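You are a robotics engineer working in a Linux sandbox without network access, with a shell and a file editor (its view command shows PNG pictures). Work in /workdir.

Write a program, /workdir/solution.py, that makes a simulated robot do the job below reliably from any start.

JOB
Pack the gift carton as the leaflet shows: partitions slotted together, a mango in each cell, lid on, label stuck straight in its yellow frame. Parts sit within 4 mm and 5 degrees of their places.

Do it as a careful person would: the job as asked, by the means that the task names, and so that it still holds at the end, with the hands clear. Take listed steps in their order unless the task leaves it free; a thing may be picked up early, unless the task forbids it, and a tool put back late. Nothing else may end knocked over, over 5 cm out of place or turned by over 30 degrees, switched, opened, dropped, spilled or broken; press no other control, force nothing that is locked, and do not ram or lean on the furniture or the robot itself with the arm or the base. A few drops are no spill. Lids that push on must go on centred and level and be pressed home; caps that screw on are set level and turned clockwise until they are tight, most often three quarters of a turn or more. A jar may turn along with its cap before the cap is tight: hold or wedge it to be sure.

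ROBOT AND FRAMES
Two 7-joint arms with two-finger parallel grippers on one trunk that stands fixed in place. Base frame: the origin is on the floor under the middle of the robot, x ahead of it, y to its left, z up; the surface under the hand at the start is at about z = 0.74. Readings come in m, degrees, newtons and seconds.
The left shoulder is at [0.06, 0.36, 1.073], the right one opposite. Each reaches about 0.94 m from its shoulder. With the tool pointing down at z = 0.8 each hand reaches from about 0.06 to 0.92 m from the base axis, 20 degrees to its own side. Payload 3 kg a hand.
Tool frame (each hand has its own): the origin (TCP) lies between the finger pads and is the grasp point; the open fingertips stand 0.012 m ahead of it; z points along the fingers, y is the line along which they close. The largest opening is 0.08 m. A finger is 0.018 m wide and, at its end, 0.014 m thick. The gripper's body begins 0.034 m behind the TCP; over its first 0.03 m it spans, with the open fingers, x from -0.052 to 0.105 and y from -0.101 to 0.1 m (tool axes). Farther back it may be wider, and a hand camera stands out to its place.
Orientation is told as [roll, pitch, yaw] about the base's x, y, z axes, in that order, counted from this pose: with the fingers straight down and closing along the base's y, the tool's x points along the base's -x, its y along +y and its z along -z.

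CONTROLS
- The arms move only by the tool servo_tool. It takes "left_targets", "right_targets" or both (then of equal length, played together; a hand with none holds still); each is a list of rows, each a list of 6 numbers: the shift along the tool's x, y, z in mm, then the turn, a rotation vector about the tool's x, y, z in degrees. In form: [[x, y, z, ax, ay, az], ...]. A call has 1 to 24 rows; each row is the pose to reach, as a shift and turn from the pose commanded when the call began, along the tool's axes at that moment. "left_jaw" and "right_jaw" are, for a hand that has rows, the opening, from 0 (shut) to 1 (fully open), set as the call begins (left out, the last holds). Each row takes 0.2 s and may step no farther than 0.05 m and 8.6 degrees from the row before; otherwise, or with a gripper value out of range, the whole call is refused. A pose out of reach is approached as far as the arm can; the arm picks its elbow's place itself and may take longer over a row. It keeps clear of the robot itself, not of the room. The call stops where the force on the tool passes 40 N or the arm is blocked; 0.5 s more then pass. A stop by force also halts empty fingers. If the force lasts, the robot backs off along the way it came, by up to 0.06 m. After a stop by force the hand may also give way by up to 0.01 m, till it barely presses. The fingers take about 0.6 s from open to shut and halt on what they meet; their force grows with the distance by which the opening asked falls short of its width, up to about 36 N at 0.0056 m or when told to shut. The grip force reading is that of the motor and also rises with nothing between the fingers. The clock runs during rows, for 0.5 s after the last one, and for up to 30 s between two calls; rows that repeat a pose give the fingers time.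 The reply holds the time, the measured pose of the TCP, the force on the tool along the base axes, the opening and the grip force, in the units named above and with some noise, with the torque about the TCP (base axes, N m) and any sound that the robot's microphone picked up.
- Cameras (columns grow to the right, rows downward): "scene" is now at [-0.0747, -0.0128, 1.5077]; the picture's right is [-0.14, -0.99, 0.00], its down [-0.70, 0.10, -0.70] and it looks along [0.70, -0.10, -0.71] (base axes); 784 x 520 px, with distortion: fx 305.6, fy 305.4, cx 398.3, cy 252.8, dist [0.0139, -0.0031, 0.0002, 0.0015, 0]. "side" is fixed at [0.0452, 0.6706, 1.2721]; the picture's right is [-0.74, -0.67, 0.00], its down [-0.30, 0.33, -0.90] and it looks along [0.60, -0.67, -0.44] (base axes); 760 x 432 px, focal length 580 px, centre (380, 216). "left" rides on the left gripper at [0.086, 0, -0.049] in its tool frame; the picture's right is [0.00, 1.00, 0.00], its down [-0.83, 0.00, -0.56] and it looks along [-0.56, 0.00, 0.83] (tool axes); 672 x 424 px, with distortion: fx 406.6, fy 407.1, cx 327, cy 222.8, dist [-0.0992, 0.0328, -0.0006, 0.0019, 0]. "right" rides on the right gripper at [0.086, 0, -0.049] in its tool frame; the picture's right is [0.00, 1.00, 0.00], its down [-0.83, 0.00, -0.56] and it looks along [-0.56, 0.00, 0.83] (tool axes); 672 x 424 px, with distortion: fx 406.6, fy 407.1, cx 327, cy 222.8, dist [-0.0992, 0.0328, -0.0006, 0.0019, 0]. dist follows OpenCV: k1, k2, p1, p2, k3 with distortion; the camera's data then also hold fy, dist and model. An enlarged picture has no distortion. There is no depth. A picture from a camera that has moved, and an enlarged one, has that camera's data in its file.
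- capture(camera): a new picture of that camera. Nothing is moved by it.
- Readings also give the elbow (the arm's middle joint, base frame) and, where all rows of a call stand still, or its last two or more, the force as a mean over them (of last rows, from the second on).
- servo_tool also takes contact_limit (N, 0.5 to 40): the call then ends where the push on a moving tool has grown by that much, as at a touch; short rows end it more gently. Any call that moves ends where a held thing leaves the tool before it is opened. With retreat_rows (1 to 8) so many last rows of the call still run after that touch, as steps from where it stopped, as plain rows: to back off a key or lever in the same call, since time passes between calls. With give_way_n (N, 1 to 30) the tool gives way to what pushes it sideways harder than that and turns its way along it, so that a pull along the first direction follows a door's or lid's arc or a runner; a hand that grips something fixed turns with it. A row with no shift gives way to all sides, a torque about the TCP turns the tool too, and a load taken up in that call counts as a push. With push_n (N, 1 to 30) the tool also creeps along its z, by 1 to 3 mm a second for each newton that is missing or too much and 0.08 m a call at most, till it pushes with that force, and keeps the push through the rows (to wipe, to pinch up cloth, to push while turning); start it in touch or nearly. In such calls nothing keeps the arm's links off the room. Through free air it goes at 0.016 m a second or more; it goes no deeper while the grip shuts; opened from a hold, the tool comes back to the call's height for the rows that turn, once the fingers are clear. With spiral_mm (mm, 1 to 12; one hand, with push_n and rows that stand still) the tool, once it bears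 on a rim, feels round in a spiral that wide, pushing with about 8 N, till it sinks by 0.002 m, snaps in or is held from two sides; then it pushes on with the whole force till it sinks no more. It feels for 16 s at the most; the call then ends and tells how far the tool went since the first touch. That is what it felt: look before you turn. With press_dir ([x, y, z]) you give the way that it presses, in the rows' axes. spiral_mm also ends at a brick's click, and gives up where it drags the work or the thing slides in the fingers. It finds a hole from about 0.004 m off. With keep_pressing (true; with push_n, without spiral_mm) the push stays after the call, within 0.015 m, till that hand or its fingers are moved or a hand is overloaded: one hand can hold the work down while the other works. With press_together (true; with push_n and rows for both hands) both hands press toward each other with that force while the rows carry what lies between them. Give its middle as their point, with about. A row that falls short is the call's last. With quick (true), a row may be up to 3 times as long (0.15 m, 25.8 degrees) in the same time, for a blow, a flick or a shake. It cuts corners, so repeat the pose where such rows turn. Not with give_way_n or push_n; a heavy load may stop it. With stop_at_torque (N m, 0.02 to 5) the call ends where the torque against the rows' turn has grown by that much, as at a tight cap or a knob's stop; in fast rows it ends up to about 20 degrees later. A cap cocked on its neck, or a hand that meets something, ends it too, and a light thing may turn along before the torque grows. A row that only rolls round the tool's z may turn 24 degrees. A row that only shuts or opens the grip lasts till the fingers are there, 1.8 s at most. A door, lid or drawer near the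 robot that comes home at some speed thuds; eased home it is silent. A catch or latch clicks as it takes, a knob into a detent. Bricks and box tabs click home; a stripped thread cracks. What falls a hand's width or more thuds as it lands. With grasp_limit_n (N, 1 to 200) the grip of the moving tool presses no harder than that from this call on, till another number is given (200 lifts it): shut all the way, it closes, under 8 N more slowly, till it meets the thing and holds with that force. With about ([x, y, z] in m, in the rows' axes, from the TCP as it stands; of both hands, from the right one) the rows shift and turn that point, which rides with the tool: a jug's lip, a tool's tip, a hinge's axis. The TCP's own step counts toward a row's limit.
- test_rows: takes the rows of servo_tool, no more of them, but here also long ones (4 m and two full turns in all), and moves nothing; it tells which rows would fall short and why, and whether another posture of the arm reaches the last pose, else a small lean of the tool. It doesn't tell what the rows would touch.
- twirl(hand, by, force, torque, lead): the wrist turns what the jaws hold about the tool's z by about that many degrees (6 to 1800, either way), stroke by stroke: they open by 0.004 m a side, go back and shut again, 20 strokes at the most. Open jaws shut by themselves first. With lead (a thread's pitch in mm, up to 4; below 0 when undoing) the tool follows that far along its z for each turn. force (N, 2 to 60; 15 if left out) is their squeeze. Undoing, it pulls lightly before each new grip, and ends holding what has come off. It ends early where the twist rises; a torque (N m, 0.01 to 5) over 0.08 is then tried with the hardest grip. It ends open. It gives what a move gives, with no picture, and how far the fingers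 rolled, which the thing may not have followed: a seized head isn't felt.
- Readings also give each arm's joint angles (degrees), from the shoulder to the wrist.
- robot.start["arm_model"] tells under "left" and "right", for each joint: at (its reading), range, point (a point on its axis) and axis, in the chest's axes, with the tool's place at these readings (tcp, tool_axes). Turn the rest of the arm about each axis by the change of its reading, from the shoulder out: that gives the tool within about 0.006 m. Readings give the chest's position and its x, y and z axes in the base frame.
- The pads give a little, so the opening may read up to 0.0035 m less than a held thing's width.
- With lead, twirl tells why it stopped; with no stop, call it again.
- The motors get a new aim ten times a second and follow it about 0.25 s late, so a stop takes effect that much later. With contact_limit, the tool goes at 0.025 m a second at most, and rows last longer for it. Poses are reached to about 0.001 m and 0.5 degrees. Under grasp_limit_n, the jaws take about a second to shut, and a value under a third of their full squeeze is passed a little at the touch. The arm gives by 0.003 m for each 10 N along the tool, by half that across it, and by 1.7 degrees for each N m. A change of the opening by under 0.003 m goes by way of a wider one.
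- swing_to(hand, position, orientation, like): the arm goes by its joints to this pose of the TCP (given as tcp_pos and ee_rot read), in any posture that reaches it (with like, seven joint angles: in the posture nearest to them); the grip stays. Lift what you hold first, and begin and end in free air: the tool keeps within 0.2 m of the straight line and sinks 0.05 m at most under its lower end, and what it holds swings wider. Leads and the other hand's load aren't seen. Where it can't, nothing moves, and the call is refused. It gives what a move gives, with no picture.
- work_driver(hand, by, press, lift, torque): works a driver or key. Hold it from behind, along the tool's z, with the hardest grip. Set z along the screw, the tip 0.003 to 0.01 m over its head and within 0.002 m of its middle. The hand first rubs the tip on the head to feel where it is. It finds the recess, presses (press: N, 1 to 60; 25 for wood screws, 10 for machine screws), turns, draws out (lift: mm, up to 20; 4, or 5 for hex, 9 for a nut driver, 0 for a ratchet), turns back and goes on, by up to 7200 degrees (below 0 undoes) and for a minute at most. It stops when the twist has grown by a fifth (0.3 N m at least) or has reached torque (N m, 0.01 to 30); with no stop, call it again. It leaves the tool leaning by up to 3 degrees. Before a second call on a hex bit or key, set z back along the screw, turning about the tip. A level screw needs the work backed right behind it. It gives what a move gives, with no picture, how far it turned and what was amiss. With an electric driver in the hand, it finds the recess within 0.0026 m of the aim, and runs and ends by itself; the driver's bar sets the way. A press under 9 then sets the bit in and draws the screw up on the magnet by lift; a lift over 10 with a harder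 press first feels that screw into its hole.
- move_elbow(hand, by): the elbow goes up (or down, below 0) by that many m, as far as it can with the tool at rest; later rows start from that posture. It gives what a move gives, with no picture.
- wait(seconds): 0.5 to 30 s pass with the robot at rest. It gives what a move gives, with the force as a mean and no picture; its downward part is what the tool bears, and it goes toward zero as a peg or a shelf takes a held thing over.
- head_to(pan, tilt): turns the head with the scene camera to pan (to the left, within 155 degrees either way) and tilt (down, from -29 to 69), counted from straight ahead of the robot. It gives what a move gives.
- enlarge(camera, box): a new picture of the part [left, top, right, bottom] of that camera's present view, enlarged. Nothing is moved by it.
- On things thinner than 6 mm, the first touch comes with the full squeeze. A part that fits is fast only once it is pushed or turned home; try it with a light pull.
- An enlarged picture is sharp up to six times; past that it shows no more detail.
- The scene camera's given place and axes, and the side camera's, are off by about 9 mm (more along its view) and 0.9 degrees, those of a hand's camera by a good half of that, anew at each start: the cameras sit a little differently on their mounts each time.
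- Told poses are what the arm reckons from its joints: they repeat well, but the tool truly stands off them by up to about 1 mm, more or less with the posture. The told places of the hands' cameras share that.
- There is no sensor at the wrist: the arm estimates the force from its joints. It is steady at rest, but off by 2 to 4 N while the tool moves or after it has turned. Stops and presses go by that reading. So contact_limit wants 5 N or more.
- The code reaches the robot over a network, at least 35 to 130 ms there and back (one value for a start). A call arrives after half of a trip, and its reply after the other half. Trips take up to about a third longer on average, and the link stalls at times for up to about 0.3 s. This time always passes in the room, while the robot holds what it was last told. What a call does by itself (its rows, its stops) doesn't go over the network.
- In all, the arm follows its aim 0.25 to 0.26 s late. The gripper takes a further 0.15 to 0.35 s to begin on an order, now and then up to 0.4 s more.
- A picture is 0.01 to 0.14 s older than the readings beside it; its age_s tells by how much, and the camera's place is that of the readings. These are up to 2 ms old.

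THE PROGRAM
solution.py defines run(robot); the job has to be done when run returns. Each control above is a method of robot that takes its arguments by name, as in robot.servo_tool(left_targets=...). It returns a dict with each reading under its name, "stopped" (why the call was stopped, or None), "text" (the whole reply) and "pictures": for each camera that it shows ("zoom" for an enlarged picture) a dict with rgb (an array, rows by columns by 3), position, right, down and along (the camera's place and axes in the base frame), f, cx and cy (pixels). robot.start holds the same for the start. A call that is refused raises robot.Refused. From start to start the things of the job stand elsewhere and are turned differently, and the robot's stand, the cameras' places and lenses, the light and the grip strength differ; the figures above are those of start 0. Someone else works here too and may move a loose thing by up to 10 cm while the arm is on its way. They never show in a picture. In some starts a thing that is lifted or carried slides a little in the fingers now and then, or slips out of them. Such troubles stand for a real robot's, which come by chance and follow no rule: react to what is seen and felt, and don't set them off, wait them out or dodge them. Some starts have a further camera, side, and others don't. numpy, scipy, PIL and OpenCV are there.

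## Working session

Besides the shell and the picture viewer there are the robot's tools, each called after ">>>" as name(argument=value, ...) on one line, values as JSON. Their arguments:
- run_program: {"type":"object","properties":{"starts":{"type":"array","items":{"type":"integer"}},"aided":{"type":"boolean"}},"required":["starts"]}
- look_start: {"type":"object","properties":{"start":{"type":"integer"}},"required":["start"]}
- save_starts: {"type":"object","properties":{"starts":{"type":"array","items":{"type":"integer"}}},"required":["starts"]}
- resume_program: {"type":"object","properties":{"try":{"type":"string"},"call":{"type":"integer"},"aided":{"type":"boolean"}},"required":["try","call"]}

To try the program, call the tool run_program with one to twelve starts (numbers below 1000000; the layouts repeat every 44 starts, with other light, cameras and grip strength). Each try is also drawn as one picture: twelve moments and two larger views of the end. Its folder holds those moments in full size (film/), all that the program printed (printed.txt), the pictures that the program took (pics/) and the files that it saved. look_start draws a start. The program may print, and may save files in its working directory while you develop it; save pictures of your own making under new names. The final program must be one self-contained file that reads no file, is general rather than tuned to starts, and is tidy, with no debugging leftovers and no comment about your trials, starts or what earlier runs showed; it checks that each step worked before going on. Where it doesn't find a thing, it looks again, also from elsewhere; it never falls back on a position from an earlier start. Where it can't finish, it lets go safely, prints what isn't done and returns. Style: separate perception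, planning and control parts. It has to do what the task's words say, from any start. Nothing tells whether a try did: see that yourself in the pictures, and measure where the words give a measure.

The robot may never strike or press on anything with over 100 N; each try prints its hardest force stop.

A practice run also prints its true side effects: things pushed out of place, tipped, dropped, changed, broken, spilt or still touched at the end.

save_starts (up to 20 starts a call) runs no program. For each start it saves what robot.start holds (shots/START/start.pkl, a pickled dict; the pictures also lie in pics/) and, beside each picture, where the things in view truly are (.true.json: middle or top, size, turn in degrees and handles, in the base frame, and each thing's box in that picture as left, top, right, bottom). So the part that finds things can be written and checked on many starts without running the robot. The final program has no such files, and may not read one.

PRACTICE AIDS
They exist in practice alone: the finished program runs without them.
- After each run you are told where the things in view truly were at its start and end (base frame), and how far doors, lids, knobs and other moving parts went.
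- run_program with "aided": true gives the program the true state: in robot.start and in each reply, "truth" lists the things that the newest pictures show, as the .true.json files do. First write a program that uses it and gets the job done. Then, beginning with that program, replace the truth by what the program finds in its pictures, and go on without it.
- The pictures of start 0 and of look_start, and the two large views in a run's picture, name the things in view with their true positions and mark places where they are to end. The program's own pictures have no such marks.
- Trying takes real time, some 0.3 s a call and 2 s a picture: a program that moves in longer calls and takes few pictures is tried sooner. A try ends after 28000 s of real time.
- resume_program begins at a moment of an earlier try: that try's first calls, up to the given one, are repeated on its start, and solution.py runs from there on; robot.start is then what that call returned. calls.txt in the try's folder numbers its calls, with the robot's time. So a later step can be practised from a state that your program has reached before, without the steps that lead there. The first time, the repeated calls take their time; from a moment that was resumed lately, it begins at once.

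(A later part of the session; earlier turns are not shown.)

```bash
cd /workdir; sed -n 1,330p src/h_control.py
```

```text
# ======================================================================================
# Control
# ======================================================================================

class Trouble(Exception):
    """Something did not go as planned; the step may be tried again."""


def require(condition, trouble):
    if not condition:
        raise Trouble(trouble)
    return condition


class Hand:
    """One arm with its gripper and camera."""

    def __init__(self, robot, side):
        self.robot, self.side = robot, side
        self.mount = np.zeros(6)
        self.taken_at = None        # tool pose at which the thing in the fingers was gripped
        self.least_width = 0.0
        self.read(robot.start)

    def read(self, reply):
        angles = Rotation.from_euler("xyz", reply[self.side + "_ee_rot"], degrees=True)
        self.tool = Pose(np.array(reply[self.side + "_tcp_pos"], float), angles.as_matrix() @ POINTING_DOWN)
        self.width = reply[self.side + "_gripper_width"]

    def servo(self, poses, opening=None, **limits):
        """One call of the servo; returns why it was stopped, if it was."""
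        changes = [self.tool.inverse().then(pose) for pose in poses]
        limits[self.side + "_targets"] = [
            [*(change.at * 1000).tolist(), *Rotation.from_matrix(change.axes).as_rotvec(degrees=True).tolist()]
            for change in changes]
        if opening is not None:
            limits[self.side + "_jaw"] = min(1.0, opening / FULL_OPENING)
        reply = self.robot.servo_tool(**limits)
        self.read(reply)
        if self.taken_at is not None and (self.width < self.least_width or "left the tool" in str(reply["stopped"])):
            self.release(0.012)
            raise Trouble("it slipped out of the fingers")
        return reply["stopped"]

    def follow(self, poses, opening=None, **limits):
        """Runs through the poses; returns why it was stopped, if it was."""
        poses = [*poses, poses[-1]]
        while poses:
            count = len(poses) if len(poses) <= 22 else 20
            stopped = self.servo(poses[:count], opening, **limits)
            if stopped:
                return stopped
            poses = poses[count:]
        return None

    def trace(self, poses, opening=None):
        stopped = self.follow(poses, opening)
        require(not stopped, f"the {self.side} arm was stopped: {stopped}")

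    def go(self, goal, step=0.04, opening=None):
        self.trace(straight_path(self.side, self.tool, goal, step), opening)

    def settle(self, goal):
        """Goes to the goal and takes out what is left of the error."""
        self.go(goal, 0.02)
        self.go(goal)
        require(np.linalg.norm(self.tool.at - goal.at) < 0.003, f"the {self.side} arm fell short")

    def rise(self, z=TRAVEL_Z, step=0.04):
        if self.tool.at[2] < z - 0.005:
            self.go(lifted(self.tool, z), step)

    def travel(self, goal, opening=None, height=TRAVEL_Z):
        """Goes to the goal, over the top of the work."""
        if apart(self.tool.at, goal.at) > 0.02:
            self.rise(height)
        if goal.at[2] < height:
            self.go(lifted(goal, height), opening=opening)
        self.go(goal, opening=opening)

    def feel(self, goal, force):
        """Goes slowly toward the goal until it touches something; returns the distance left."""
        self.follow(straight_path(self.side, self.tool, goal, 0.005), contact_limit=force)
        return np.linalg.norm(self.tool.at - goal.at)

    def take(self, grip, force, widths):
        """Comes down on the grip from just above and shuts the fingers on a thing of such a width."""
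        self.go(grip.shifted(UP * 0.045))
        require(self.feel(grip, 8) < 0.003, "the fingers met something on their way down")
        self.go(grip)
        self.shut(force, widths)

    def shut(self, force, widths):
        self.servo([self.tool], 0.0, grasp_limit_n=force)
        require(widths[0] < self.width < widths[1], "the fingers did not close on it")
        self.taken_at, self.least_width = self.tool, widths[0]

    def release(self, by):
        self.taken_at = None
        self.servo([self.tool], self.width + by)

    def lower(self, place, force=6):
        """Lowers what it holds until it rests, about at this tool pose."""
        self.travel(place.shifted(UP * 0.05))
        self.feel(place.shifted(-UP * 0.012), force)

    def set_down(self, place):
        self.lower(place)
        self.release(0.016)
        self.rise()

    def view(self):
        return View(self.robot.capture(camera=self.side)["pictures"][self.side], self.mount)

    def look(self, target, yaw=0.0, distance=0.33):
        self.travel(viewpoint(self.side, target, yaw, distance))
        return self.view()

    def park(self):
        if np.linalg.norm(self.tool.at - parking(self.side).at) > 0.02:
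            self.travel(parking(self.side))
            # Move by move, the elbow wanders and the shoulder winds up; this undoes both.
            self.read(self.robot.swing_to(hand=self.side, position=parking(self.side).at.tolist(),
                                          orientation=[0, 0, 0], like=EASY_POSTURE))


class Packer:
    """The job, step by step. A step that is tried again first looks how far it got."""

    def __init__(self, robot):
        self.robot = robot
        self.hands = {side: Hand(robot, side) for side in SHOULDERS}
        self.carton = None
        self.lid = None
        self.rack = None            # where the first partition stood, x toward the robot
        self.mangoes = []           # seen, but not packed yet
        self.setbacks = 0           # in the present step

    def run(self):
        steps = [
            ("finding the carton", self.get_bearings, 3),
            ("the two-slot partition", lambda: self.fit_partition(None), 9),
            ("the far cross partition", lambda: self.fit_partition(SLOT_OFFSET), 9),
            ("the near cross partition", lambda: self.fit_partition(-SLOT_OFFSET), 9),
            ("a mango in each cell", self.pack_mangoes, 12),
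            ("the lid", self.close_lid, 6),
            ("the label", self.stick_label, 4),
        ]
        while steps and self.persist(*steps[0]):
            steps.pop(0)
        self.clear_hands()
        print("Not done: " + ", ".join(name for name, _, _ in steps) if steps else "The carton is packed.")

    def attempt(self, name, action):
        try:
            action()
            return True
        except (Trouble, self.robot.Refused) as trouble:
            print(f"{name}: {trouble}")
            return False

    def persist(self, name, step, tries):
        for self.setbacks in range(tries):
            if self.attempt(name, step):
                return True
            self.mangoes = []
            for hand in self.hands.values():
                self.let_go(hand)
            self.clear_hands()
        return False

    def let_go(self, hand):
        """Puts what the hand holds back where it came from and lifts the hand clear."""
        if hand.taken_at is not None:
            self.attempt("putting it back", lambda: hand.set_down(hand.taken_at))
        if hand.tool.at[2] < TRAVEL_Z - 0.02 or hand.taken_at is not None:
            self.attempt("letting go", lambda: hand.release(0.012))
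            self.attempt("lifting the hand", hand.rise)

    def clear_hands(self):
        for hand in self.hands.values():
            self.attempt("clearing the hands", hand.park)

    def use(self, side):
        """The hand of that side, once the other is out of its way."""
        for hand in self.hands.values():
            if hand.side != side:
                hand.park()
        return self.hands[side]

    def search(self, name, find, near, distance=0.38):
        """What find(view, spot) first finds, looking at near and then all over the table."""
        for spot in search_spots(near):
            found = find(self.use(nearer_side(spot + Y * 0.05)).look(spot, 0, distance), spot)
            if found:
                return found
        raise Trouble(f"{name} is nowhere to be seen")

    # ---- the carton ----

    def get_bearings(self):
        """Finds the carton and, on its rim, how each camera sits on its hand."""
        self.carton = self.search("the carton", lambda view, spot: find_carton(view, spot, 0.2, calibrated=False),
                                  np.array([0.63, 0.0, RIM_Z]), 0.42)
        for side in ("right", "left"):
            hand, views = self.use(side), []
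            hand.mount = np.zeros(6)
            for yaw, aside, distance in ((50, 0, 0.35), (0, 0.1, 0.38), (0, -0.1, 0.38), (-45, 0, 0.36), (-90, 0, 0.33)):
                view = hand.look(self.carton.at + Y * aside, yaw * OUTWARD[side], distance)
                views.append((view, find_carton(view, self.carton.at, 0.05, calibrated=False)))
            views = [(view, carton) for view, carton in views if carton]
            require(len(views) >= 4, "the carton's rim does not show well")
            hand.mount, self.carton = require(calibrate_mount(views), "the views of the carton disagree")

    def look_at_carton(self, hand, yaw=None):
        """Brings the carton's pose up to date and returns the view that showed it."""
        yaw = -90 * OUTWARD[hand.side] if yaw is None else yaw
        for distance, aside in ((0.33, 0), (0.42, 0), (0.42, -40 * np.sign(yaw or 1))):
            view = hand.look(self.carton.at, self.carton.yaw + yaw + aside, distance)
            carton = recheck_carton(view, self.carton)
            if carton:
                moved, self.carton = apart(carton.at, self.carton.at), carton
                if moved < 0.02:
                    return view
        raise Trouble("the carton does not show where it was")

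    def carry_over_carton(self, hand, goal, height=TRAVEL_Z):
        """Brings the load near the tool pose goal() and sees that the carton has not moved; returns the view."""
        hand.travel(lifted(goal().nudged([20, 0, 0, 0, 0, 0]), max(height, 0.89)), height=height)
        view = hand.view()
        if not carton_stays(view, self.carton):
            self.look_at_carton(hand, yaw_and_lean(hand.side, hand.tool)[0] - self.carton.yaw)
            hand.travel(lifted(goal(), height), height=height)
            view = hand.view()
        return view

    # ---- the partitions ----

    def fit_partition(self, offset):
        """Slots in the two-slot partition (offset None) or the cross one at that offset."""
        length = partition_length(offset)
        hand, held = self.use(sides_for_seat(self.carton, offset)[0]), None
        if self.setbacks:
            if self.partition_is_in(hand, offset, length):
                return
            hand, held = self.take_fallen_partition(offset, length) or (self.use(hand.side), None)
        held = held or self.take_partition(hand, length)
        for attempt in range(5):
            if self.slot_in(hand, held, offset, length, wary=attempt < 3):
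                hand.release(0.012)
                require(self.partition_is_in(hand, offset, length), "it does not stand in its place")
                return
            hand.rise(step=0.015)
            held = self.square_partition(hand, length)
        raise Trouble("it does not go down")

    def look_at_rack(self, hand, aside=np.zeros(3)):
        """The view, and (pose, length) of each partition that stands in the rack, from the carton outward."""
        spot = self.carton.point([0, 0.2, -0.02]) + aside
        view = hand.look(spot)
        found = [(pose, length) for pose, length in find_partitions(view, spot, 0.09, self.carton.yaw)
                 if not beside_carton(self.carton, view.on_level(pose.at, BOARD_Z), 0.01)]
        return view, sorted(found, key=lambda partition: apart(partition[0].at, self.carton.at))

    def take_partition(self, hand, length):
        """Grips a partition of that length in the rack; returns its pose in the hand."""
        for aside in (np.zeros(3), 0.06 * Y, -0.06 * X):
            for rough in [pose for pose, its_length in self.look_at_rack(hand, aside)[1] if its_length == length]:
                hand.travel(partition_grip(rough, length).nudged([15, 0, -60, 0, 0, 0]), opening=0.018)
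                partition = refine_partition(hand.view(), rough, length)
                if partition:
                    self.rack = self.rack or partition
                    hand.take(partition_grip(partition, length), 200, PARTITION_WIDTHS)
                    return between_fingers(hand.tool, partition)
        raise Trouble("no such partition stands in the rack")

    def survey(self, offset, length, spot):
        """A fallen partition near the spot, if one is missing from the rack, and the obstacles round it."""
        hand, done = self.use("left"), SEATS.index(offset)
        rack_view, standing = self.look_at_rack(hand)
        # Every other time, those that seem to stand are doubted too: one may sit on top of a peg.
        sure = [card for card in standing if self.setbacks % 2 or card[1] != length]
        if sum(card[1] == length for card in sure) >= sum(partition_length(seat) == length for seat in SEATS[done:]):
            return None, None
        views = [hand.look(spot + Y * aside, yaw + 10 * (self.setbacks % 3 - 1), 0.36)
                 for yaw, aside in ((40, 0.03), (0, -0.07), (-90, 0), (-160, 0))]
        self.carton = recheck_carton(views[1], self.carton) or self.carton
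        fallen = find_fallen_partition(views, length, standing_walls(self.carton, SEATS[:done], sure))
        if fallen and fallen.tilt < 12:
            standing = [card for card in standing if abs(fallen.local(card[0].at)[1]) > 0.012]
        mangoes = [mango for view in (rack_view, *views[2:]) for mango in find_mangoes(view, spot, 0.33)]
        walls = standing_walls(self.carton, SEATS[:done], standing)
        return fallen, obstacle_tops(self.carton, walls, mangoes, self.rack)

    def take_fallen_partition(self, offset, length):
        """Returns the hand that has it and its pose there, or None if no fallen partition shows."""
        spots = [(0, 0.07), (0, 0.07), (0, 0.18), (-0.1, 0.1), (0, -0.06)]
        spot = self.carton.point([*spots[(self.setbacks - 1) % len(spots)], -0.03])
        for _ in range(3):
            partition, obstacles = self.survey(offset, length, spot)
            if not partition:
                return None
            print('stray', (1000 * partition.point(-UP * 0.026)).round(), round(partition.yaw), 'tilt', round(math.degrees(math.acos(partition.axes[2, 2]))), 'pitch', round(math.degrees(math.asin(partition.axes[2, 0]))))
            sides = sides_for_seat(self.carton, offset) if is_steep(partition) else list(SHOULDERS)
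            grab = best_grab(sides, partition, length, obstacles)
            if grab:
                print('grab', grab.side, grab.inset, round(grab.opening, 3), round(grab.width, 3))
                hand, inset = self.pinch_fallen(grab) if is_steep(partition) else self.hand_over(grab, length)
                return hand, self.square_partition(hand, length, inset)
            require(not beside_carton(self.carton, partition.at, -0.01), "it lies too deep in the carton")
            tool, shift = require(best_shove(partition, length, obstacles), "there is no room for the fingers")
            print('shove', shift.round(3))
            self.shove(tool, shift)
            spot = at_height(partition.at + shift, spot[2])
        raise Trouble("it stays hemmed in")

    def shove(self, tool, shift):
        """Slides what the shut fingers meet, or bear on, at this tool pose."""
        hand = self.use("left")
        hand.travel(tool.shifted(UP * 0.05), opening=0.0)
        bears = hand.feel(tool.shifted(-UP * 0.004), 5) > 0.0015
        limit = {"push_n": 6} if bears else {"contact_limit": 10}
        hand.follow(straight_path(hand.side, hand.tool, hand.tool.shifted(shift), 0.004), **limit)
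        hand.rise()

    def pinch_fallen(self, grab):
        hand = self.use(grab.side)
        hand.travel(grab.tool.shifted(UP * 0.06), opening=grab.opening)
```

```bash
cd /workdir; sed -n 331,620p src/h_control.py
```

```text
        hand.take(grab.tool, 200, (PARTITION_WIDTHS[0], grab.opening - 0.006))
        hand.rise(step=0.01)
        hand.shut(200, PARTITION_WIDTHS)
        hand.taken_at = grab.tool
        return hand, grab.inset

    def hand_over(self, grab, length):
        """Lifts a flat partition by its edges for the other hand to pinch; returns that hand and its inset."""
        giver = self.use(grab.side)
        taker = next(hand for hand in self.hands.values() if hand is not giver)
        giver.travel(grab.tool.shifted(UP * 0.05), opening=grab.opening)
        require(giver.feel(grab.tool, 6) < 0.008, "the fingers met something on their way down")
        giver.shut(20, (grab.width - 0.012, grab.width + 0.008))
        offer, pinch, inset = handover(grab, giver.tool.inverse().then(grab.partition), length)
        giver.rise(step=0.015)
        giver.rise(offer.at[2])
        giver.go(offer, 0.03)
        taker.go(pinch.nudged([0, 0, -60, 0, 0, 0]), opening=0.036)
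        require(taker.feel(pinch, 8) < 0.004, "the other hand met something")
        taker.shut(200, (PARTITION_WIDTHS[0], 0.02))
        taker.taken_at = partition_grip(squaring_lane(self.rack), length, inset)
        giver.release(0.02)
        giver.go(giver.tool.nudged([0, 0, -70, 0, 0, 0]), 0.02)
        self.use(taker.side).go(tool_at(pinch.at, yaw_and_lean(taker.side, pinch)[0]))
        return taker, inset

    def slot_in(self, hand, held, offset, length, wary):
        """Whether the held partition went down to its seat; a wary hand stops if it has slid in the fingers."""
        def entry():
            return [pose.then(held.inverse())
                    for pose in partition_entry(partition_seat(self.carton, offset, hand.side), length)]

        def has_slid(view):
            return wary and not corner_shows(view, hand.tool.then(held), length)

        hand.rise(step=0.02)
        if has_slid(hand.view()) or has_slid(self.carry_over_carton(hand, lambda: entry()[0])):
            return False
        first, *dip, home = entry()
        hand.settle(first)
        return not hand.follow(dip, contact_limit=20) and hand.feel(home, 6) < 0.011

    def square_partition(self, hand, length, inset=PARTITION_GRIP[0]):
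        """Lets the held partition settle on the board between loose fingers and grips it anew."""
        lane = squaring_lane(self.rack)
        hand.lower(partition_grip(lane, length, inset), 18)
        hand.release(0.004)
        hand.go(lifted(hand.tool, partition_grip(lane, length).at[2]), 0.005)
        hand.go(hand.tool.nudged([1000 * (inset - PARTITION_GRIP[0]), 0, 0, 0, 0, 0]), 0.005)
        for _ in range(3):
            standing = hand.tool.then(partition_grip(Pose.level(np.zeros(3)), length).inverse())
            partition = search_corner(hand.view(), standing, length)
            if not partition or apart(partition.at, standing.at) < 0.004:
                break
            hand.go(hand.tool.nudged([1000 * hand.tool.local(partition_grip(partition, length).at)[0], 0, 0, 0, 0, 0]), 0.005)
        hand.shut(200, PARTITION_WIDTHS)
        return between_fingers(hand.tool, partition or standing)

    def partition_is_in(self, hand, offset, length):
        view = self.look_at_carton(hand, -45 * OUTWARD[hand.side])
        return stands_at(view, partition_seat(self.carton, offset, hand.side), length)

    # ---- the mangoes ----

    def pack_mangoes(self):
        hand = self.use("left")
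        for _ in range(3 * len(CELLS)):
            view = self.look_at_carton(hand)
            empty = [cell for cell in CELLS if not holds_mango(view, cell_pose(self.carton, cell))]
            astride = covers_walls(view, wall_tops(self.carton))
            if astride is not None:
                self.mangoes = find_mangoes(view, astride, 0.05, RIM_Z + 0.015) + self.mangoes
            if not empty:
                return
            hand = self.pack_mango(empty)
        raise Trouble("cells stay empty")

    def pack_mango(self, empty):
        """Brings one more mango into a cell; returns the hand that did it."""
        def release():
            return leaned_over_walls(side, mango_release(side, self.carton, cell, stem > 0))

        def loose_mangoes(view, spot):
            return [mango for mango in find_mangoes(view, spot, 0.22) if not beside_carton(self.carton, mango.at, 0.01)]

        self.mangoes = self.mangoes or self.search("a mango", loose_mangoes, self.carton.point([0, 0.33, -0.04]))
        cell = min(empty, key=lambda cell: side_for_cell(self.carton, cell) == "left")
        side = side_for_cell(self.carton, cell)
        self.mangoes.sort(key=lambda mango: (mango.at[2] < RIM_Z, apart(mango.at, SHOULDERS[side])))
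        mango = self.mangoes.pop(self.setbacks // 2 % len(self.mangoes))
        if stretch(side, tool_at(mango.at + UP * MANGO_GRIP_RISE)) > REACH + 0.005:
            mango = self.bring_nearer(mango)
        hand = self.use(side)
        mango = self.take_mango(hand, mango)
        stem = hand.taken_at.axes[:, 0] @ mango.axes[:, 0] * -OUTWARD[side]
        self.carry_over_carton(hand, release, MANGO_CARRY_Z)
        hand.go(release().shifted(UP * 0.04))
        require(hand.feel(release(), 8) < 0.003, "the mango met something over its cell")
        hand.go(release())
        hand.release(0.008)
        return hand

    def bring_nearer(self, mango):
        """Lays a mango where either hand can take it upright; returns its new pose."""
        hand = self.use(nearer_side(mango.at))
        spots = handover_spots(self.carton)
        view = hand.look(spots[0].at + Y * 0.04, -90 * OUTWARD[hand.side])
        spot = require(next((spot for spot in spots if is_bare(view, spot, (0.045, 0.06))), None), "no room for it")
        self.take_mango(hand, mango)
        middle = spot.at + UP * MANGO_RISE
        hand.set_down(tool_at(middle + UP * MANGO_GRIP_RISE, spot.yaw - 90 * OUTWARD[hand.side]))
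        return Pose.level(middle, spot.yaw - 90)

    def take_mango(self, hand, rough):
        """Measures the mango from two places, grips it gently and lifts it; returns the pose it had."""
        def outline_from(tool, rough, opening=None):
            hand.travel(leaned(hand.side, tool, rough.at), opening)
            view = hand.view()
            near = min(find_mangoes(view, rough.at, 0.05, rough.at[2]), default=None,
                       key=lambda mango: apart(mango.at, rough.at))
            return view, require(near and outline_mango(view, near), "the mango is not where it was")

        aside = tool_at(rough.at, facing_yaw(hand.side, rough)).nudged([20, 70, -190, 0, 0, 0])
        first_view, first = outline_from(aside, rough, 0.068)
        above = tool_at(first.at, yaw_and_lean(hand.side, mango_grip(hand.side, first, self.carton))[0])
        view, mango = outline_from(above.nudged([8, 0, -170, 0, 0, 0]), first)
        crossing, miss = cross_sights([first_view, view], [first.at, mango.at])
        height = crossing[2] - 0.003        # an outline seen askew lies a little high
        require(miss < 0.005 and TABLE_Z + 0.01 < height < RIM_Z + 0.04, "the mango has moved")
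        lying = min(TABLE_Z + MANGO_RISE, BOARD_Z + MANGO_RISE, key=lambda z: abs(z - height))
        mango = mango._replace(at=view.on_level(mango.at, lying if height < lying + 0.008 else height))
        hand.take(mango_grip(hand.side, mango, self.carton), 10, (0.04, 0.064))
        hand.rise(MANGO_CARRY_Z, 0.02)
        return mango

    # ---- the lid ----

    def close_lid(self):
        def lid_at_any_height(view, spot):
            lids = (find_lid(view, spot, 0.22, z) for z in (BOARD_Z + LID_DEPTH, CLOSED_Z, RIM_Z + LID_DEPTH))
            return next(filter(None, lids), None)

        lid = self.search("the lid", lid_at_any_height, self.carton.point([-0.05, -0.33, -0.03]))
        hand = self.use("right" if lid.at[1] < self.carton.at[1] + 0.2 else "left")
        on_carton = beside_carton(self.carton, lid.at, 0.05)
        if on_carton and self.lid_is_home(hand):
            return
        if on_carton or lid_needs_two_turns(hand.side, lid, lid_seat(self.carton)):
            rest = lid_rest(self.carton)
            hand.set_down(rest.then(self.take_lid(hand, lid, rest).inverse()))
            lid = rest
        self.look_at_carton(hand)
        seat = lid_seat(self.carton)
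        held = self.take_lid(hand, lid, seat)
        before = locate_held_lid(hand.view(), hand.tool.then(held))
        before = before and hand.tool.inverse().then(before)
        hand.rise(step=0.02)
        hand.travel(lid_entry(seat)[0].then(held.inverse()).shifted(UP * 0.02))
        now = before and locate_held_lid(hand.view(), hand.tool.then(before))
        if now:
            slide = hand.tool.then(before).inverse().then(now)
            if np.linalg.norm(slide.at) > 0.004 or slide.tilt > 2:
                held = held.then(slide)
        entry = [pose.then(held.inverse()) for pose in lid_entry(seat)]
        hand.settle(entry[0])
        require(not hand.follow(entry[1:], contact_limit=15), "it caught on the rim")
        require(hand.feel(seat.nudged([-0.6, 0.6, -6, 0, 0, 0]).then(held.inverse()), 10) < 0.011, "it did not go down")
        hand.release(0.025)
        require(self.lid_is_home(hand), "it is not home")

    def take_lid(self, hand, lid, goal):
        """Grips the handle so that the lid can be brought to the goal; returns its pose in the hand."""
        for _ in range(3):
            hand.travel(lid_grip(hand.side, lid, goal).nudged([10, 0, -100, 0, 0, 0]), opening=0.04)
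            view, last = hand.view(), lid
            lid = require(refine_lid(view, last) or find_lid(view, last.at, 0.15, last.at[2]), "the lid is not where it was")
            if apart(lid.at, last.at) < 0.01:
                break
        grip = lid_grip(hand.side, lid, goal)
        hand.take(grip, 200, (0.008, 0.02))
        held = grip.inverse().then(lid)
        return held.shifted(grip.local(hand.tool.at) * [-1, 0, -1])

    def lid_is_home(self, hand):
        seat = lid_seat(self.carton)
        view = hand.look(seat.point(FRAME_OFFSET * X), seat.yaw, 0.2)
        lid = refine_lid(view, seat) or find_lid(view, seat.at, 0.15, CLOSED_Z)
        self.lid = require(lid, "the lid does not show on the carton")
        return abs(lid.at[2] - CLOSED_Z) < 0.004 and lid.tilt < 1.5 and abs(wrap(lid.yaw - seat.yaw)) < 45

    # ---- the label ----

    def stick_label(self):
        hand = self.use("right")
        place, label = self.look_at_frame(hand)
        if not label:
            self.lay_label(hand, place, self.show_label(hand, self.take_label(hand)))
            place, label = self.look_at_frame(hand)
            require(label, "it does not lie on the lid")
        presses = label_presses(label)
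        hand.travel(presses[0].shifted(UP * 0.02), opening=0.0)
        for press in presses:
            hand.go(press.shifted(UP * 0.008))
            hand.feel(press.shifted(-UP * 0.004), 6)
            hand.go(press.shifted(UP * 0.008))
        place, label = self.look_at_frame(hand)
        off = place.inverse().then(require(label, "it does not lie on the lid"))
        print(f"The label is {1000 * apart(off.at, np.zeros(3)):.1f} mm and {abs(off.yaw):.1f} degrees off its place.")
        require(apart(off.at, np.zeros(3)) < 0.004 and abs(off.yaw) < 5, "it is not straight in its frame")

    def look_at_frame(self, hand):
        """The label's place on the lid, and the label if it lies there."""
        view = hand.look(self.lid.point(FRAME_OFFSET * X), self.lid.yaw, 0.2)
        self.follow_lid(view)
        place = self.lid.then(Pose.level(FRAME_OFFSET * X))
        return place, find_label(view, place.at, 0.04, CLOSED_Z + 0.0005, LABEL)

    def follow_lid(self, view):
        """Brings the closed lid's pose up to date."""
        lid, support = fit_pose([view], FRAME, level_at(self.lid, CLOSED_Z), ON_LEVEL, (16, 8, 4, 2))
        if support < 0.5:
            lid = require(find_lid(view, self.lid.at, 0.15, CLOSED_Z), "the frame does not show")
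        self.lid = level_at(lid, CLOSED_Z)

    def take_label(self, hand):
        """Lifts the label's tab, pinches it and peels the label off; returns the tool's skew."""
        def on_stand(view, spot, radius=0.15):
            return find_label(view, spot, radius, LABEL_Z, LABEL_CLEAR_OF_STAND)

        label = self.search("the label", on_stand, self.carton.point([0.12, -0.3, 0]), 0.3)
        self.use(hand.side)
        label = require(on_stand(hand.look(label.at, label.yaw, 0.2), label.at, 0.05), "the label is not where it was")
        skew = label_skew(hand.side, label)
        scoop = label_scoop(label, skew, 0.052)
        hand.go(scoop[0].shifted(UP * 0.05), opening=0.052)
        hand.settle(scoop[0])
        hand.trace(scoop[1:])
        for opening in (0.04, 0.03, 0.02, 0.01, 0.0):
            hand.follow([label_pinch(label, skew, opening)] * 2, opening, grasp_limit_n=15)
        hand.taken_at, hand.least_width = hand.tool, -math.inf      # too thin to show in the opening
        hand.go(hand.tool.shifted(label.axes @ [0, -0.02, 0.05]), 0.005)
        hand.rise(TRAVEL_Z + 0.02)
        return skew

    def show_label(self, hand, skew):
        """Shows the held label to the other hand's camera; returns the pinch."""
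        other = self.hands["left"]
        hand.go(label_showing(self.lid))
        view = other.look(hand.tool.point(UP * 0.035), -90, 0.3)
        other.park()
        return require(locate_held_label(view, hand.tool, skew), "it is not in the fingers")

    def lay_label(self, hand, place, pinch):
        """Rolls the label on; while its end lands off the line, takes it up again and aims that much aside."""
        hand.go(label_roll_on(place, pinch)[0].shifted(UP * 0.08))
        for tolerance in (0.0015, 0.002, 0.0025, math.inf):
            path = label_roll_on(place, pinch)
            hand.settle(path[0].shifted(UP * 0.008))
            hand.trace([path[0].shifted(UP * 0.003), path[0], *path])
            landed = locate_landed_label(hand.view(), self.lid)
            miss = landed and landed.shifted(Y * LABEL_DRAG)
            print('miss', miss and (miss.at[:2] * 1000).round(1), miss and round(miss.yaw, 1))
            if not miss or max(np.linalg.norm(miss.at), abs(miss.yaw) * 0.0006) < tolerance:
                break
            hand.trace([*path[::-1], *(path[0].shifted(UP * rise) for rise in (0.004, 0.008, 0.015))])
            aim = self.lid.inverse().then(place).then(miss.inverse())
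            self.follow_lid(hand.view())
            place = self.lid.then(aim)
        hand.taken_at = None
        for opening, pose in label_release(place, pinch):
            hand.trace([pose] * 2, opening)
        hand.go(hand.tool.shifted(UP * 0.03), 0.005)


def run(robot):
    Packer(robot).run()
```

```bash
cd /workdir; cat dev/x_drop.py dev/x_part.py dev/log.py dev/lib.py dev/sl.py dev/ed.py
```

```text
class _Dropped(Exception): pass
def _arm(packer, T):
    """drop whatever is held after T seconds of carrying"""
    state = dict(t=0.0, on=True)
    for hand in packer.hands.values():
        def servo(poses, opening=None, hand=hand, **kw):
            if state['on'] and hand.taken_at is not None:
                dur = 0.2 * len(poses)
                if state['t'] + dur > T:
                    k = int((T - state['t']) / 0.2); state['on'] = False
                    if k: Hand.servo(hand, poses[:k], opening, **kw)
                    hand.taken_at = None
                    Hand.servo(hand, (poses[k:] + [poses[-1]] * 3)[:4], hand.width + 0.014, **kw)
                    raise Trouble('dropped by test')
                state['t'] += dur
            return Hand.servo(hand, poses, opening, **kw)
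        hand.servo = servo
    return state
def _rng(packer, salt=0):
    s = packer.robot.start
    return np.random.default_rng([salt, int(s['pictures']['scene']['rgb'][::7, ::7].sum())])
def _main(packer):
    rng = _rng(packer, _SALT); packer.get_bearings()
    for o in SEATS:
        T = rng.uniform(0.6, 4.2); _arm(packer, T)
        ok = packer.persist(f'{o} T{T:.1f}', lambda: packer.fit_partition(o), 4)
        print('OK' if ok else 'FAILED', len(packer.robot.log))
        if not ok: break


# ---- dev logging ----
import pickle, sys as _sys
class _Spy:
    def __init__(s, robot):
        s.robot = robot; s.start = robot.start; s.Refused = robot.Refused; s.log = []; s.pics = []; s.last = robot.start; s.note('start', robot.start)
    def where(s):
        f = _sys._getframe(); out = []
        while f:
            if f.f_code.co_filename == _Spy.where.__code__.co_filename and f.f_code.co_name not in ('where', 'call', 'run', 'attempt', 'persist', '<lambda>', 'servo', 'follow', 'trace'): out.append(f.f_code.co_name)
            f = f.f_back
        return '/'.join(out[::-1])
    def note(s, tag, r): s.log.append((tag, {k: v for k, v in r.items() if k not in ('pictures', 'arm_model')}))
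    def __getattr__(s, name):
        def call(**kw):
            r = getattr(s.robot, name)(**kw); tag = s.where(); s.note(tag, r)
            if name == 'capture':
                cam = kw['camera']; p = dict(r['pictures'][cam]); p['rgb'] = cv2.imencode('.png', p['rgb'])[1]; h = s.packer.hands[cam]
                s.pics.append(dict(tag=tag, cam=cam, pic=p, p=h.tool.at, R=h.tool.axes, w=h.width, truth=r.get('truth', []), mount=h.mount, call=len(s.log) - 1, carton=s.packer.carton and tuple(s.packer.carton)))
            return r
        return call
def run(robot):
    spy = _Spy(robot); spy.packer = Packer(spy)
    try: _main(spy.packer)
    finally:
        pickle.dump(spy.log, open('log.pkl', 'wb')); pickle.dump(spy.pics, open('pics.pkl', 'wb'))
def _main(packer): packer.run()
import sys,time,glob; sys.path.insert(0,'/workdir/dev')
from data import *
for f in sorted(glob.glob('/workdir/src/[a-g]_*.py')): exec(compile(open(f).read(),f,'exec'))
np.set_printoptions(precision=2,suppress=True,linewidth=200)
M=pickle.load(open('/workdir/dev/mounts.pkl','rb'))
def V(s,e): return View(e['pic'],M.get((s,e['cam']),np.zeros(6)))
def run_dir(n,s): return glob.glob(f'/workdir/runs/{n:03d}_start{s}')[0]
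def P_(n,s,tag=''):
    out=[e for e in pickle.load(open(run_dir(n,s)+'/pics.pkl','rb')) if tag in e['tag']]
    for e in out: e['pic']['rgb']=cv2.imdecode(e['pic']['rgb'],1); e['v']=View(e['pic'],e['mount'])
    return out
def L_(n,s): return pickle.load(open(run_dir(n,s)+'/log.pkl','rb'))
from lib import *
def show_log(n,s,a,b,names,side,only=None):
    for i,(tag,r) in enumerate(L_(n,s)):
        if a<=i<=b and 't' in r and (only is None or any(k in tag for k in only)):
            p=np.array(r[side+'_tcp_pos']); out=[]
            for name in names.split(','):
                ts=[t for t in r['truth'] if (name==t['name'] if name=='gift carton' else name in t['name'])]
                t=min(ts,key=lambda t:np.linalg.norm(np.array(t['centre'])-p)) if ts else None
                out.append(t and f"{(np.array(t['centre'])*1000).round().astype(int)} {t['yaw']:.0f} t{t['tilt']}")
            print(i,tag[-26:],f"{r['t']:.0f}",(p*1000).round().astype(int),r[side+'_gripper_width'],np.round(r[side+'_ft_force']).astype(int),(r['stopped'] or '')[:7],*out)
if __name__=='__main__':
    a=sys.argv; show_log(int(a[1]),int(a[2]),int(a[3]),int(a[4]),a[5],a[6],a[7].split(',') if len(a)>7 else None)
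def sub(f,a,b):
    f='/workdir/src/'+f; s=open(f).read(); assert s.count(a)==1,(f,a,s.count(a)); open(f,'w').write(s.replace(a,b))
def between(f,a,b,new):
    f='/workdir/src/'+f; s=open(f).read(); assert s.count(a)==1,(f,a,s.count(a)); i=s.index(a); j=s.index(b,i+1) if b else len(s); open(f,'w').write(s[:i]+new+s[j:])
```

```bash
cd /workdir; cat src/c_mango.py src/d_partition.py src/e_lid.py
```

```text
def is_grey(colours):
    return colours.min(-1) > 0.76 * colours.max(-1)


def is_orange(colours):
    red, green, blue = np.moveaxis(colours, -1, 0)
    return (green - blue > 0.33 * red) & (green < 0.96 * red) & (red > 50)


def find_mangoes(view, near, radius, z=BOARD_Z + MANGO_RISE):
    """Rough poses of the mangoes within radius: a white net with an orange tip beside it."""
    cell = 0.002
    origin = Pose.level(at_height(near, z))
    top = np.nan_to_num(view.overhead(view.rgb, origin, (radius + 0.06,) * 2, cell / 2))
    palest = top.min(-1) + 1
    filled = ndimage.grey_closing(palest, 9)
    white = is_grey(top) & (palest > 0.62 * ndimage.maximum_filter(palest, 61))
    fruit = is_orange(top)
    net, holes, tip = (ndimage.uniform_filter(image.astype(np.float32), size)[::2, ::2] for image, size in
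                       ((white, 41), (palest < 0.8 * filled, 31), (fruit, 11)))
    net = ndimage.gaussian_filter(net, 3) * np.clip(holes / 0.1, 0, 1)
    body = ndimage.uniform_filter(ndimage.grey_closing(white | fruit, 7).astype(np.float32), 7)[::2, ::2]
    yaws = np.arange(0, 180, 10)
    scores = []
    for yaw in yaws:
        def at(image, along, across):
            shift = turn(UP * yaw)[:2, :2] @ [along, across] / cell
            return np.roll(image, -np.round(shift).astype(int), (0, 1))

        tips = [np.maximum(at(tip, side * 0.037, 0), at(tip, side * 0.045, 0)) for side in (1, -1)]
        inside = np.mean([at(body, x, y) for x in (-0.018, 0.018) for y in (-0.018, 0.018)], 0)
        beside = np.mean([at(body, x, y) for x in (-0.018, 0.018) for y in (-0.038, 0.038)], 0)
        scores.append(net * (0.7 * np.maximum(*tips) + 0.3 * np.minimum(*tips)) * inside * (1 - beside))
    scores = ndimage.uniform_filter(np.array(scores), 3, mode="wrap")
    best = scores.max(0)
    found = []
    for row, column in np.argwhere((best > 0.3) & (best == ndimage.maximum_filter(best, 37))):
        offset = np.array([row - len(best) // 2, column - len(best) // 2, 0]) * cell
        if np.linalg.norm(offset) <= radius:
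            found.append(Pose.level(origin.point(offset), yaws[np.argmax(scores[:, row, column])]))
    return found


def outline_mango(view, rough):
    """Centroid of a mango seen from about above, x toward its fat stem end; None if no whole outline shows."""
    cell = 0.0005
    angles = np.radians(np.arange(0, 360, 5))
    rays = np.stack([np.cos(angles), np.sin(angles), 0 * angles], 1)
    radii = 1 / np.linalg.norm(rays[:, :2] / MANGO_SIZE * 2, axis=1)
    pose = rough
    for reach in (0.014, 0.009, 0.007):
        top = view.overhead(view.red, pose, (0.07, 0.05), cell)
        unseen = np.isnan(top)
        top = np.where(unseen, np.nan, np.log(ndimage.grey_closing(np.nan_to_num(top), 9) + 20))
        steps = np.arange(-reach, reach, cell)
        strip = rays[:, None, :2] * (radii[:, None] + steps)[..., None] / cell + np.array(top.shape) // 2
        drop = -ndimage.gaussian_filter1d(np.nan_to_num(np.gradient(sample(top, strip[..., ::-1]), axis=1)), 1.5)
        edge = smoothest_path(np.minimum(drop, 0.1), 0.006)
        border = rays * (radii + steps[edge])[:, None]
        moments = cv2.moments(border[:, :2].astype(np.float32) * 1000)
        middle = np.array([moments["m10"], moments["m01"], 0]) / moments["m00"]
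        yaw = math.degrees(math.atan2(2 * moments["mu11"], moments["mu20"] - moments["mu02"])) / 2
        pose = pose.nudged([*middle, 0, 0, yaw])
    size = np.ptp(border[:, :2], axis=0) / MANGO_SIZE
    if np.mean(drop[np.arange(len(edge)), edge] > 0.015) < 0.85 or not np.all(np.abs(size - 1.05) < 0.2):
        return None
    return pose if moments["nu30"] < 0 else pose.nudged([0, 0, 0, 0, 0, 180])


def smoothest_path(gain, cost):
    """For each row of a closed ring, the column that gains most less cost for each step aside."""
    columns = np.arange(gain.shape[1])
    aside = cost * np.abs(columns[:, None] - columns)
    total, sources = np.zeros(len(columns)), []
    for row in np.tile(gain, (3, 1)):
        sources.append(np.argmax(total - aside, 1))
        total = row + np.max(total - aside, 1)
    path = [np.argmax(total)]
    for source in sources[:0:-1]:
        path.append(source[path[-1]])
    return np.array(path[::-1][len(gain):2 * len(gain)])


def cross_sights(views, points):
    """Where two views' lines of sight through their points cross, and by how much they miss."""
    ways = [unit(point - view.camera.at) for view, point in zip(views, points)]
    lengths = np.linalg.lstsq(np.transpose([ways[0], -ways[1]]), points[1] - points[0], rcond=None)[0]
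    first, second = (point + length * way for point, length, way in zip(points, lengths, ways))
    return (first + second) / 2, np.linalg.norm(first - second)


def holds_mango(view, cell):
    """Whether a net shows at the top of a cell."""
    top = view.overhead(view.rgb, cell.shifted(UP * (0.8 * MANGO_RISE)), (0.016, 0.022), 0.001)
    return is_grey(np.nan_to_num(top)).mean() > 0.5


def covers_walls(view, walls):
    """The middle of whatever net or fruit lies across the given top edges, or None."""
    colours = np.nan_to_num(sample(view.rgb, view.project(walls[None])))[0]
    covered = is_grey(colours) & (colours[:, BLUE] > 1.15 * np.median(colours[:, BLUE]))
    return walls[covered].mean(0) if covered.sum() >= 8 else None


def is_bare(view, spot, half):
    """Whether nothing lies on the patch of table round spot."""
    top = view.overhead(cv2.blur(np.log(view.rgb + 20), (3, 3)), spot, half, 0.002)
    steps = [np.abs(np.diff(top, axis=axis)).max(-1) for axis in (0, 1)]
    return all(np.mean(step < 0.1) > 0.99 for step in steps)


def is_brown(colours):
    red, green, blue = np.moveaxis(colours, -1, 0)
    return (blue < 0.8 * red) & (green < 0.97 * red) & (green > 0.5 * red) & (green - blue < 0.4 * red)


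def partition_corner(length):
    """The edge between a standing partition's top and the end face that its x points to."""
    x, y = length / 2, PARTITION_THICKNESS / 2
    return Outline.of([((x, -y / 2, 0), (x, y / 2, 0), X)], 0.0003, channel=BLUE)


def partition_top(length):
    x, y = length / 2, PARTITION_THICKNESS / 2
    return Outline.of([((-x, side * y, 0), (x, side * y, 0), side * Y) for side in (1, -1)], 0.006)


def find_partitions(view, near, radius, yaw, z=BOARD_Z + PARTITION_HEIGHT):
    """(pose of the top's middle, length) of each partition that stands within radius, about along yaw."""
    cell = 0.0007
    half = (radius + TWO_SLOT / 2, radius)
    origins = [Pose.level(at_height(near, z), yaw + change) for change in np.arange(-6, 6.1, 0.5)]
    scores = []
    for origin in origins:
        top = ndimage.uniform_filter(np.log(np.nan_to_num(view.overhead(view.red, origin, half, cell)) + 10), (5, 2))
        ridge = np.clip((top - np.maximum(np.roll(top, 5, 1), np.roll(top, -5, 1))) / 0.3, -0.5, 1)
        scores.append(ndimage.uniform_filter(ridge, (round(ONE_SLOT / cell), 2), mode="constant"))
    scores = np.array(scores)
    found = []
    while scores.max() > 0.7:
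        index, row, column = np.unravel_index(np.argmax(scores), scores.shape)
        scores[:, :, max(0, column - 20):column + 20] = 0
        pose = origins[index].then(Pose.level(np.array([row, column, 0]) * cell - [*half, 0]))
        if pose.local(view.camera.at)[0] < 0:
            pose = pose.nudged([0, 0, 0, 0, 0, 180])
        pose, _ = fit_pose([view], partition_top(ONE_SLOT), pose, (0, 2, 0, 0, 0, 1), (3, 2))
        colours = np.nan_to_num(view.overhead(view.rgb, pose, (0.15, cell), cell)).mean(1) + 1
        red, _, blue = np.median(colours, 0)
        line = colours[:, RED] / red
        rise = ndimage.gaussian_filter1d(line, 1.5, order=1)[:100]
        far_end = np.argmax(rise)
        notches = 1 - line / ndimage.grey_closing(line, 15)
        slots = [far_end + round((TWO_SLOT / 2 + side * SLOT_OFFSET) / cell) for side in (1, -1)]
        length = TWO_SLOT if min(notches[slot - 6:slot + 7].max() for slot in slots) > 0.12 else ONE_SLOT
        if rise[far_end] > 0.03 and 0.4 < blue / red < 0.85:
            found.append((pose.then(Pose.level(X * (far_end * cell - 0.15 + length / 2))), length))
    return found


def refine_partition(view, pose, length):
    """The standing partition seen from above its gripped end; None if it is not there."""
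    pose, support = fit_pose([view], partition_top(length), pose, (0, 3, 0, 0, 0, 1), (12, 6, 3))
    return locate_corner(view, pose, length) if support > 0.45 else None


def locate_corner(view, pose, length):
    """The pose slid along its x to where the corner shows, or None."""
    pose, support = fit_pose([view], partition_corner(length), pose, (8, 0, 0, 0, 0, 0), (20, 4))
    return pose if support > 0.5 else None


def search_corner(view, pose, length):
    """Like locate_corner, for a partition between loose fingers that may be two centimetres along from the pose."""
    cell, half = 0.0001, (0.022, 0.005)
    strip = np.nan_to_num(view.overhead(view.rgb, pose.then(Pose.level(X * length / 2)), half, cell)) + 1
    column = np.argmax(ndimage.uniform_filter1d((strip[..., RED] * is_brown(strip))[:220].mean(0), 29, mode="constant"))
    line = ndimage.uniform_filter1d(strip, 13, axis=1)[:, column]
    sharp, soft = (ndimage.gaussian_filter1d(np.log(line.sum(1)), blur, order=1) for blur in (3, 15))
    fading = (soft - sharp) * ndimage.binary_erosion(is_brown(line), iterations=20)
    return pose.then(Pose.level(np.array([np.argmax(fading), column, 0]) * cell - [*half, 0])) if fading.max() > 0.005 else None


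def stands_at(view, seat, length):
    """Whether the view shows a partition's top edge at its seat in the carton."""
    line = Outline.of([(-0.45 * length * X, 0.45 * length * X, Y)], 0.004, PARTITION_THICKNESS)
    pose, support = fit_pose([view], line, seat, (0, 2, 0, 0, 0, 1), (4, 2))
    return support > 0.6 and np.abs(seat.local(pose.point(line.points))[:, 1]).max() < 0.003


def corner_shows(view, pose, length):
    """Whether the colour steps, one way or the other, within 3 mm of where the pose has the corner."""
    line = view.overhead(np.log(view.rgb + 10), pose.then(Pose.level(X * length / 2)), (0.006, 0.0006), 0.0001)
    sharp, soft = (ndimage.gaussian_filter1d(np.nan_to_num(line).mean(1), blur, 0, order=1) for blur in (3, 15))
    return np.linalg.norm(sharp - soft, axis=1)[30:-30].max() > 0.012


def find_lid(view, near, radius, z=BOARD_Z + LID_DEPTH):
    """Pose of the middle of the lid's top, by its yellow frame and band; None if not seen."""
    frame, score = find_rectangle(view, ndimage.maximum_filter(np.log(view.red + 20), 2), FRAME_SIZE,
                                  at_height(near, z), radius, np.arange(0, 180, 4), 0.002, 0.25, 1.0)
    both = [frame.nudged([0, 0, 0, 0, 0, flip]).then(Pose.level(-FRAME_OFFSET * X)) for flip in (0, 180)]
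    band = [[0.006 - LID_SIZE[0] / 2, y, 0] for y in np.linspace(-0.11, 0.11, 45) if abs(y) > 0.06]
    lights = [sample(view.red, view.project(lid.point([band]))) for lid in both]
    if score < 0.3 or any(np.isnan(light).all() for light in lights):
        return None
    lid = both[np.argmax([np.nanmedian(light) for light in lights])]
    lid, support = fit_pose([view], FRAME, lid, (10, 10, 15, 3, 3, 5), (6, 3, 2))
    return lid if support > 0.8 else None


def refine_lid(view, lid):
    lid, support = fit_pose([view], FRAME, lid, (10, 10, 10, 3, 3, 5), (12, 6, 3, 2))
    return lid if support > 0.75 else None


def locate_held_lid(view, lid):
    """The lid in the fingers, where it can only have slid or tipped along the pads; None if unclear."""
    lid, support = fit_pose([view], FRAME, lid, (0.7, 5, 3, 3, 0.7, 0.5), (25, 12, 6, 3))
    return lid if support > 0.5 else None


def find_label(view, near, radius, z, outline):
    """Pose of the label lying flat at the height z; None if not seen."""
    label, score = find_rectangle(view, ndimage.grey_closing(np.log(view.red + 20), 9), np.subtract(LABEL_SIZE, 0.002),
                                  at_height(near, z), radius, np.arange(0, 180, 3), 0.001, 0.3)
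    ends = [np.median(np.nan_to_num(view.overhead(view.rgb, label.then(Pose.level(X * side * 0.016)),
                                                  (0.003, 0.03), 0.001)), (0, 1)) + 1 for side in (1, -1)]
    redness = [1 - end[GREEN] / end[RED] for end in ends]
    if score < 0.3 or max(redness) < 0.35 or min(redness) > 0.2:
        return None
    label = label.nudged([0, 0, 0, 0, 0, 180 * np.argmax(redness)])
    label, support = fit_pose([view], outline, label, (5, 5, 0, 0, 0, 3), (10, 5, 2))
    return label if support > 0.6 else None


class Pinch(NamedTuple):
    """How the label sits in the fingers."""
    free: float         # its length beyond the fingertips
    aside: float        # of the fingers from its middle line
    skew: float         # of the tool about its closing line


def locate_held_label(view, tool, skew):
    """The pinch, from a view of the label's white back; None if it is not in the fingers."""
    tip = tool.then(Pose.level(UP * FINGERTIP))
    label = tip.then(Pose(np.zeros(3), turn(Y * skew) @ turn(-X * 90)))
    outline = LABEL._replace(channel=BLUE).only((LABEL.points[:, 1] < 0.01) | (np.abs(LABEL.points[:, 0]) > 0.013))
    label, support = fit_pose([view], outline, label.shifted(label.axes @ Y * (LABEL_SIZE[1] / 2 - LABEL_FREE)),
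                              (3, 6, 1, 4, 1, 4), (16, 8, 4, 2))
    aside, along, _ = label.local(tip.at)
    ahead = tip.axes.T @ -label.axes[:, 1]
    return Pinch(along + LABEL_SIZE[1] / 2, -aside, math.degrees(math.atan2(ahead[0], ahead[2]))) if support > 0.6 else None


def step_up(image, edge, view, length):
    """Where along the pose's y the image brightens most over the whole length of its x, and by how much."""
    cell, reach = 0.00025, 0.012
    strip = ndimage.grey_opening(np.nan_to_num(view.overhead(image, edge, (length / 2, reach), cell)), (1, 13))
    rise = np.percentile(ndimage.gaussian_filter(strip, (2, 1.5), order=(0, 1)), 20, axis=0)
    return np.argmax(rise) * cell - reach, rise.max()


def locate_landed_label(view, lid):
    """The pose, relative to its place, of a label whose free end is down on the lid; None if unclear."""
    lid, support = fit_pose([view], FRAME.only(FRAME.points[:, 1] < 0), lid, ON_LEVEL, (24, 12, 6, 3))
    place = lid.then(Pose.level([FRAME_OFFSET, 0, 0.0005]))
    white = np.minimum(view.red, view.rgb[..., BLUE])
    ends = [place.then(Pose.level([-0.006, -LABEL_SIZE[1] / 2, 0], yaw)) for yaw in np.arange(-6, 6.1, 0.5)]
    (y, clear), end = max(((step_up(white, end, view, 0.026), end) for end in ends), key=lambda fit: fit[0][1])
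    side = end.then(Pose.level([0.006 - LABEL_SIZE[0] / 2, y + 0.004, 0], -90))
    x, side_clear = step_up(white, side, view, 0.005)
    label = end.then(Pose.level([0.006 + x, y + LABEL_SIZE[1] / 2, 0]))
    return place.inverse().then(label) if support > 0.4 and min(clear, side_clear) > 2 else None
```

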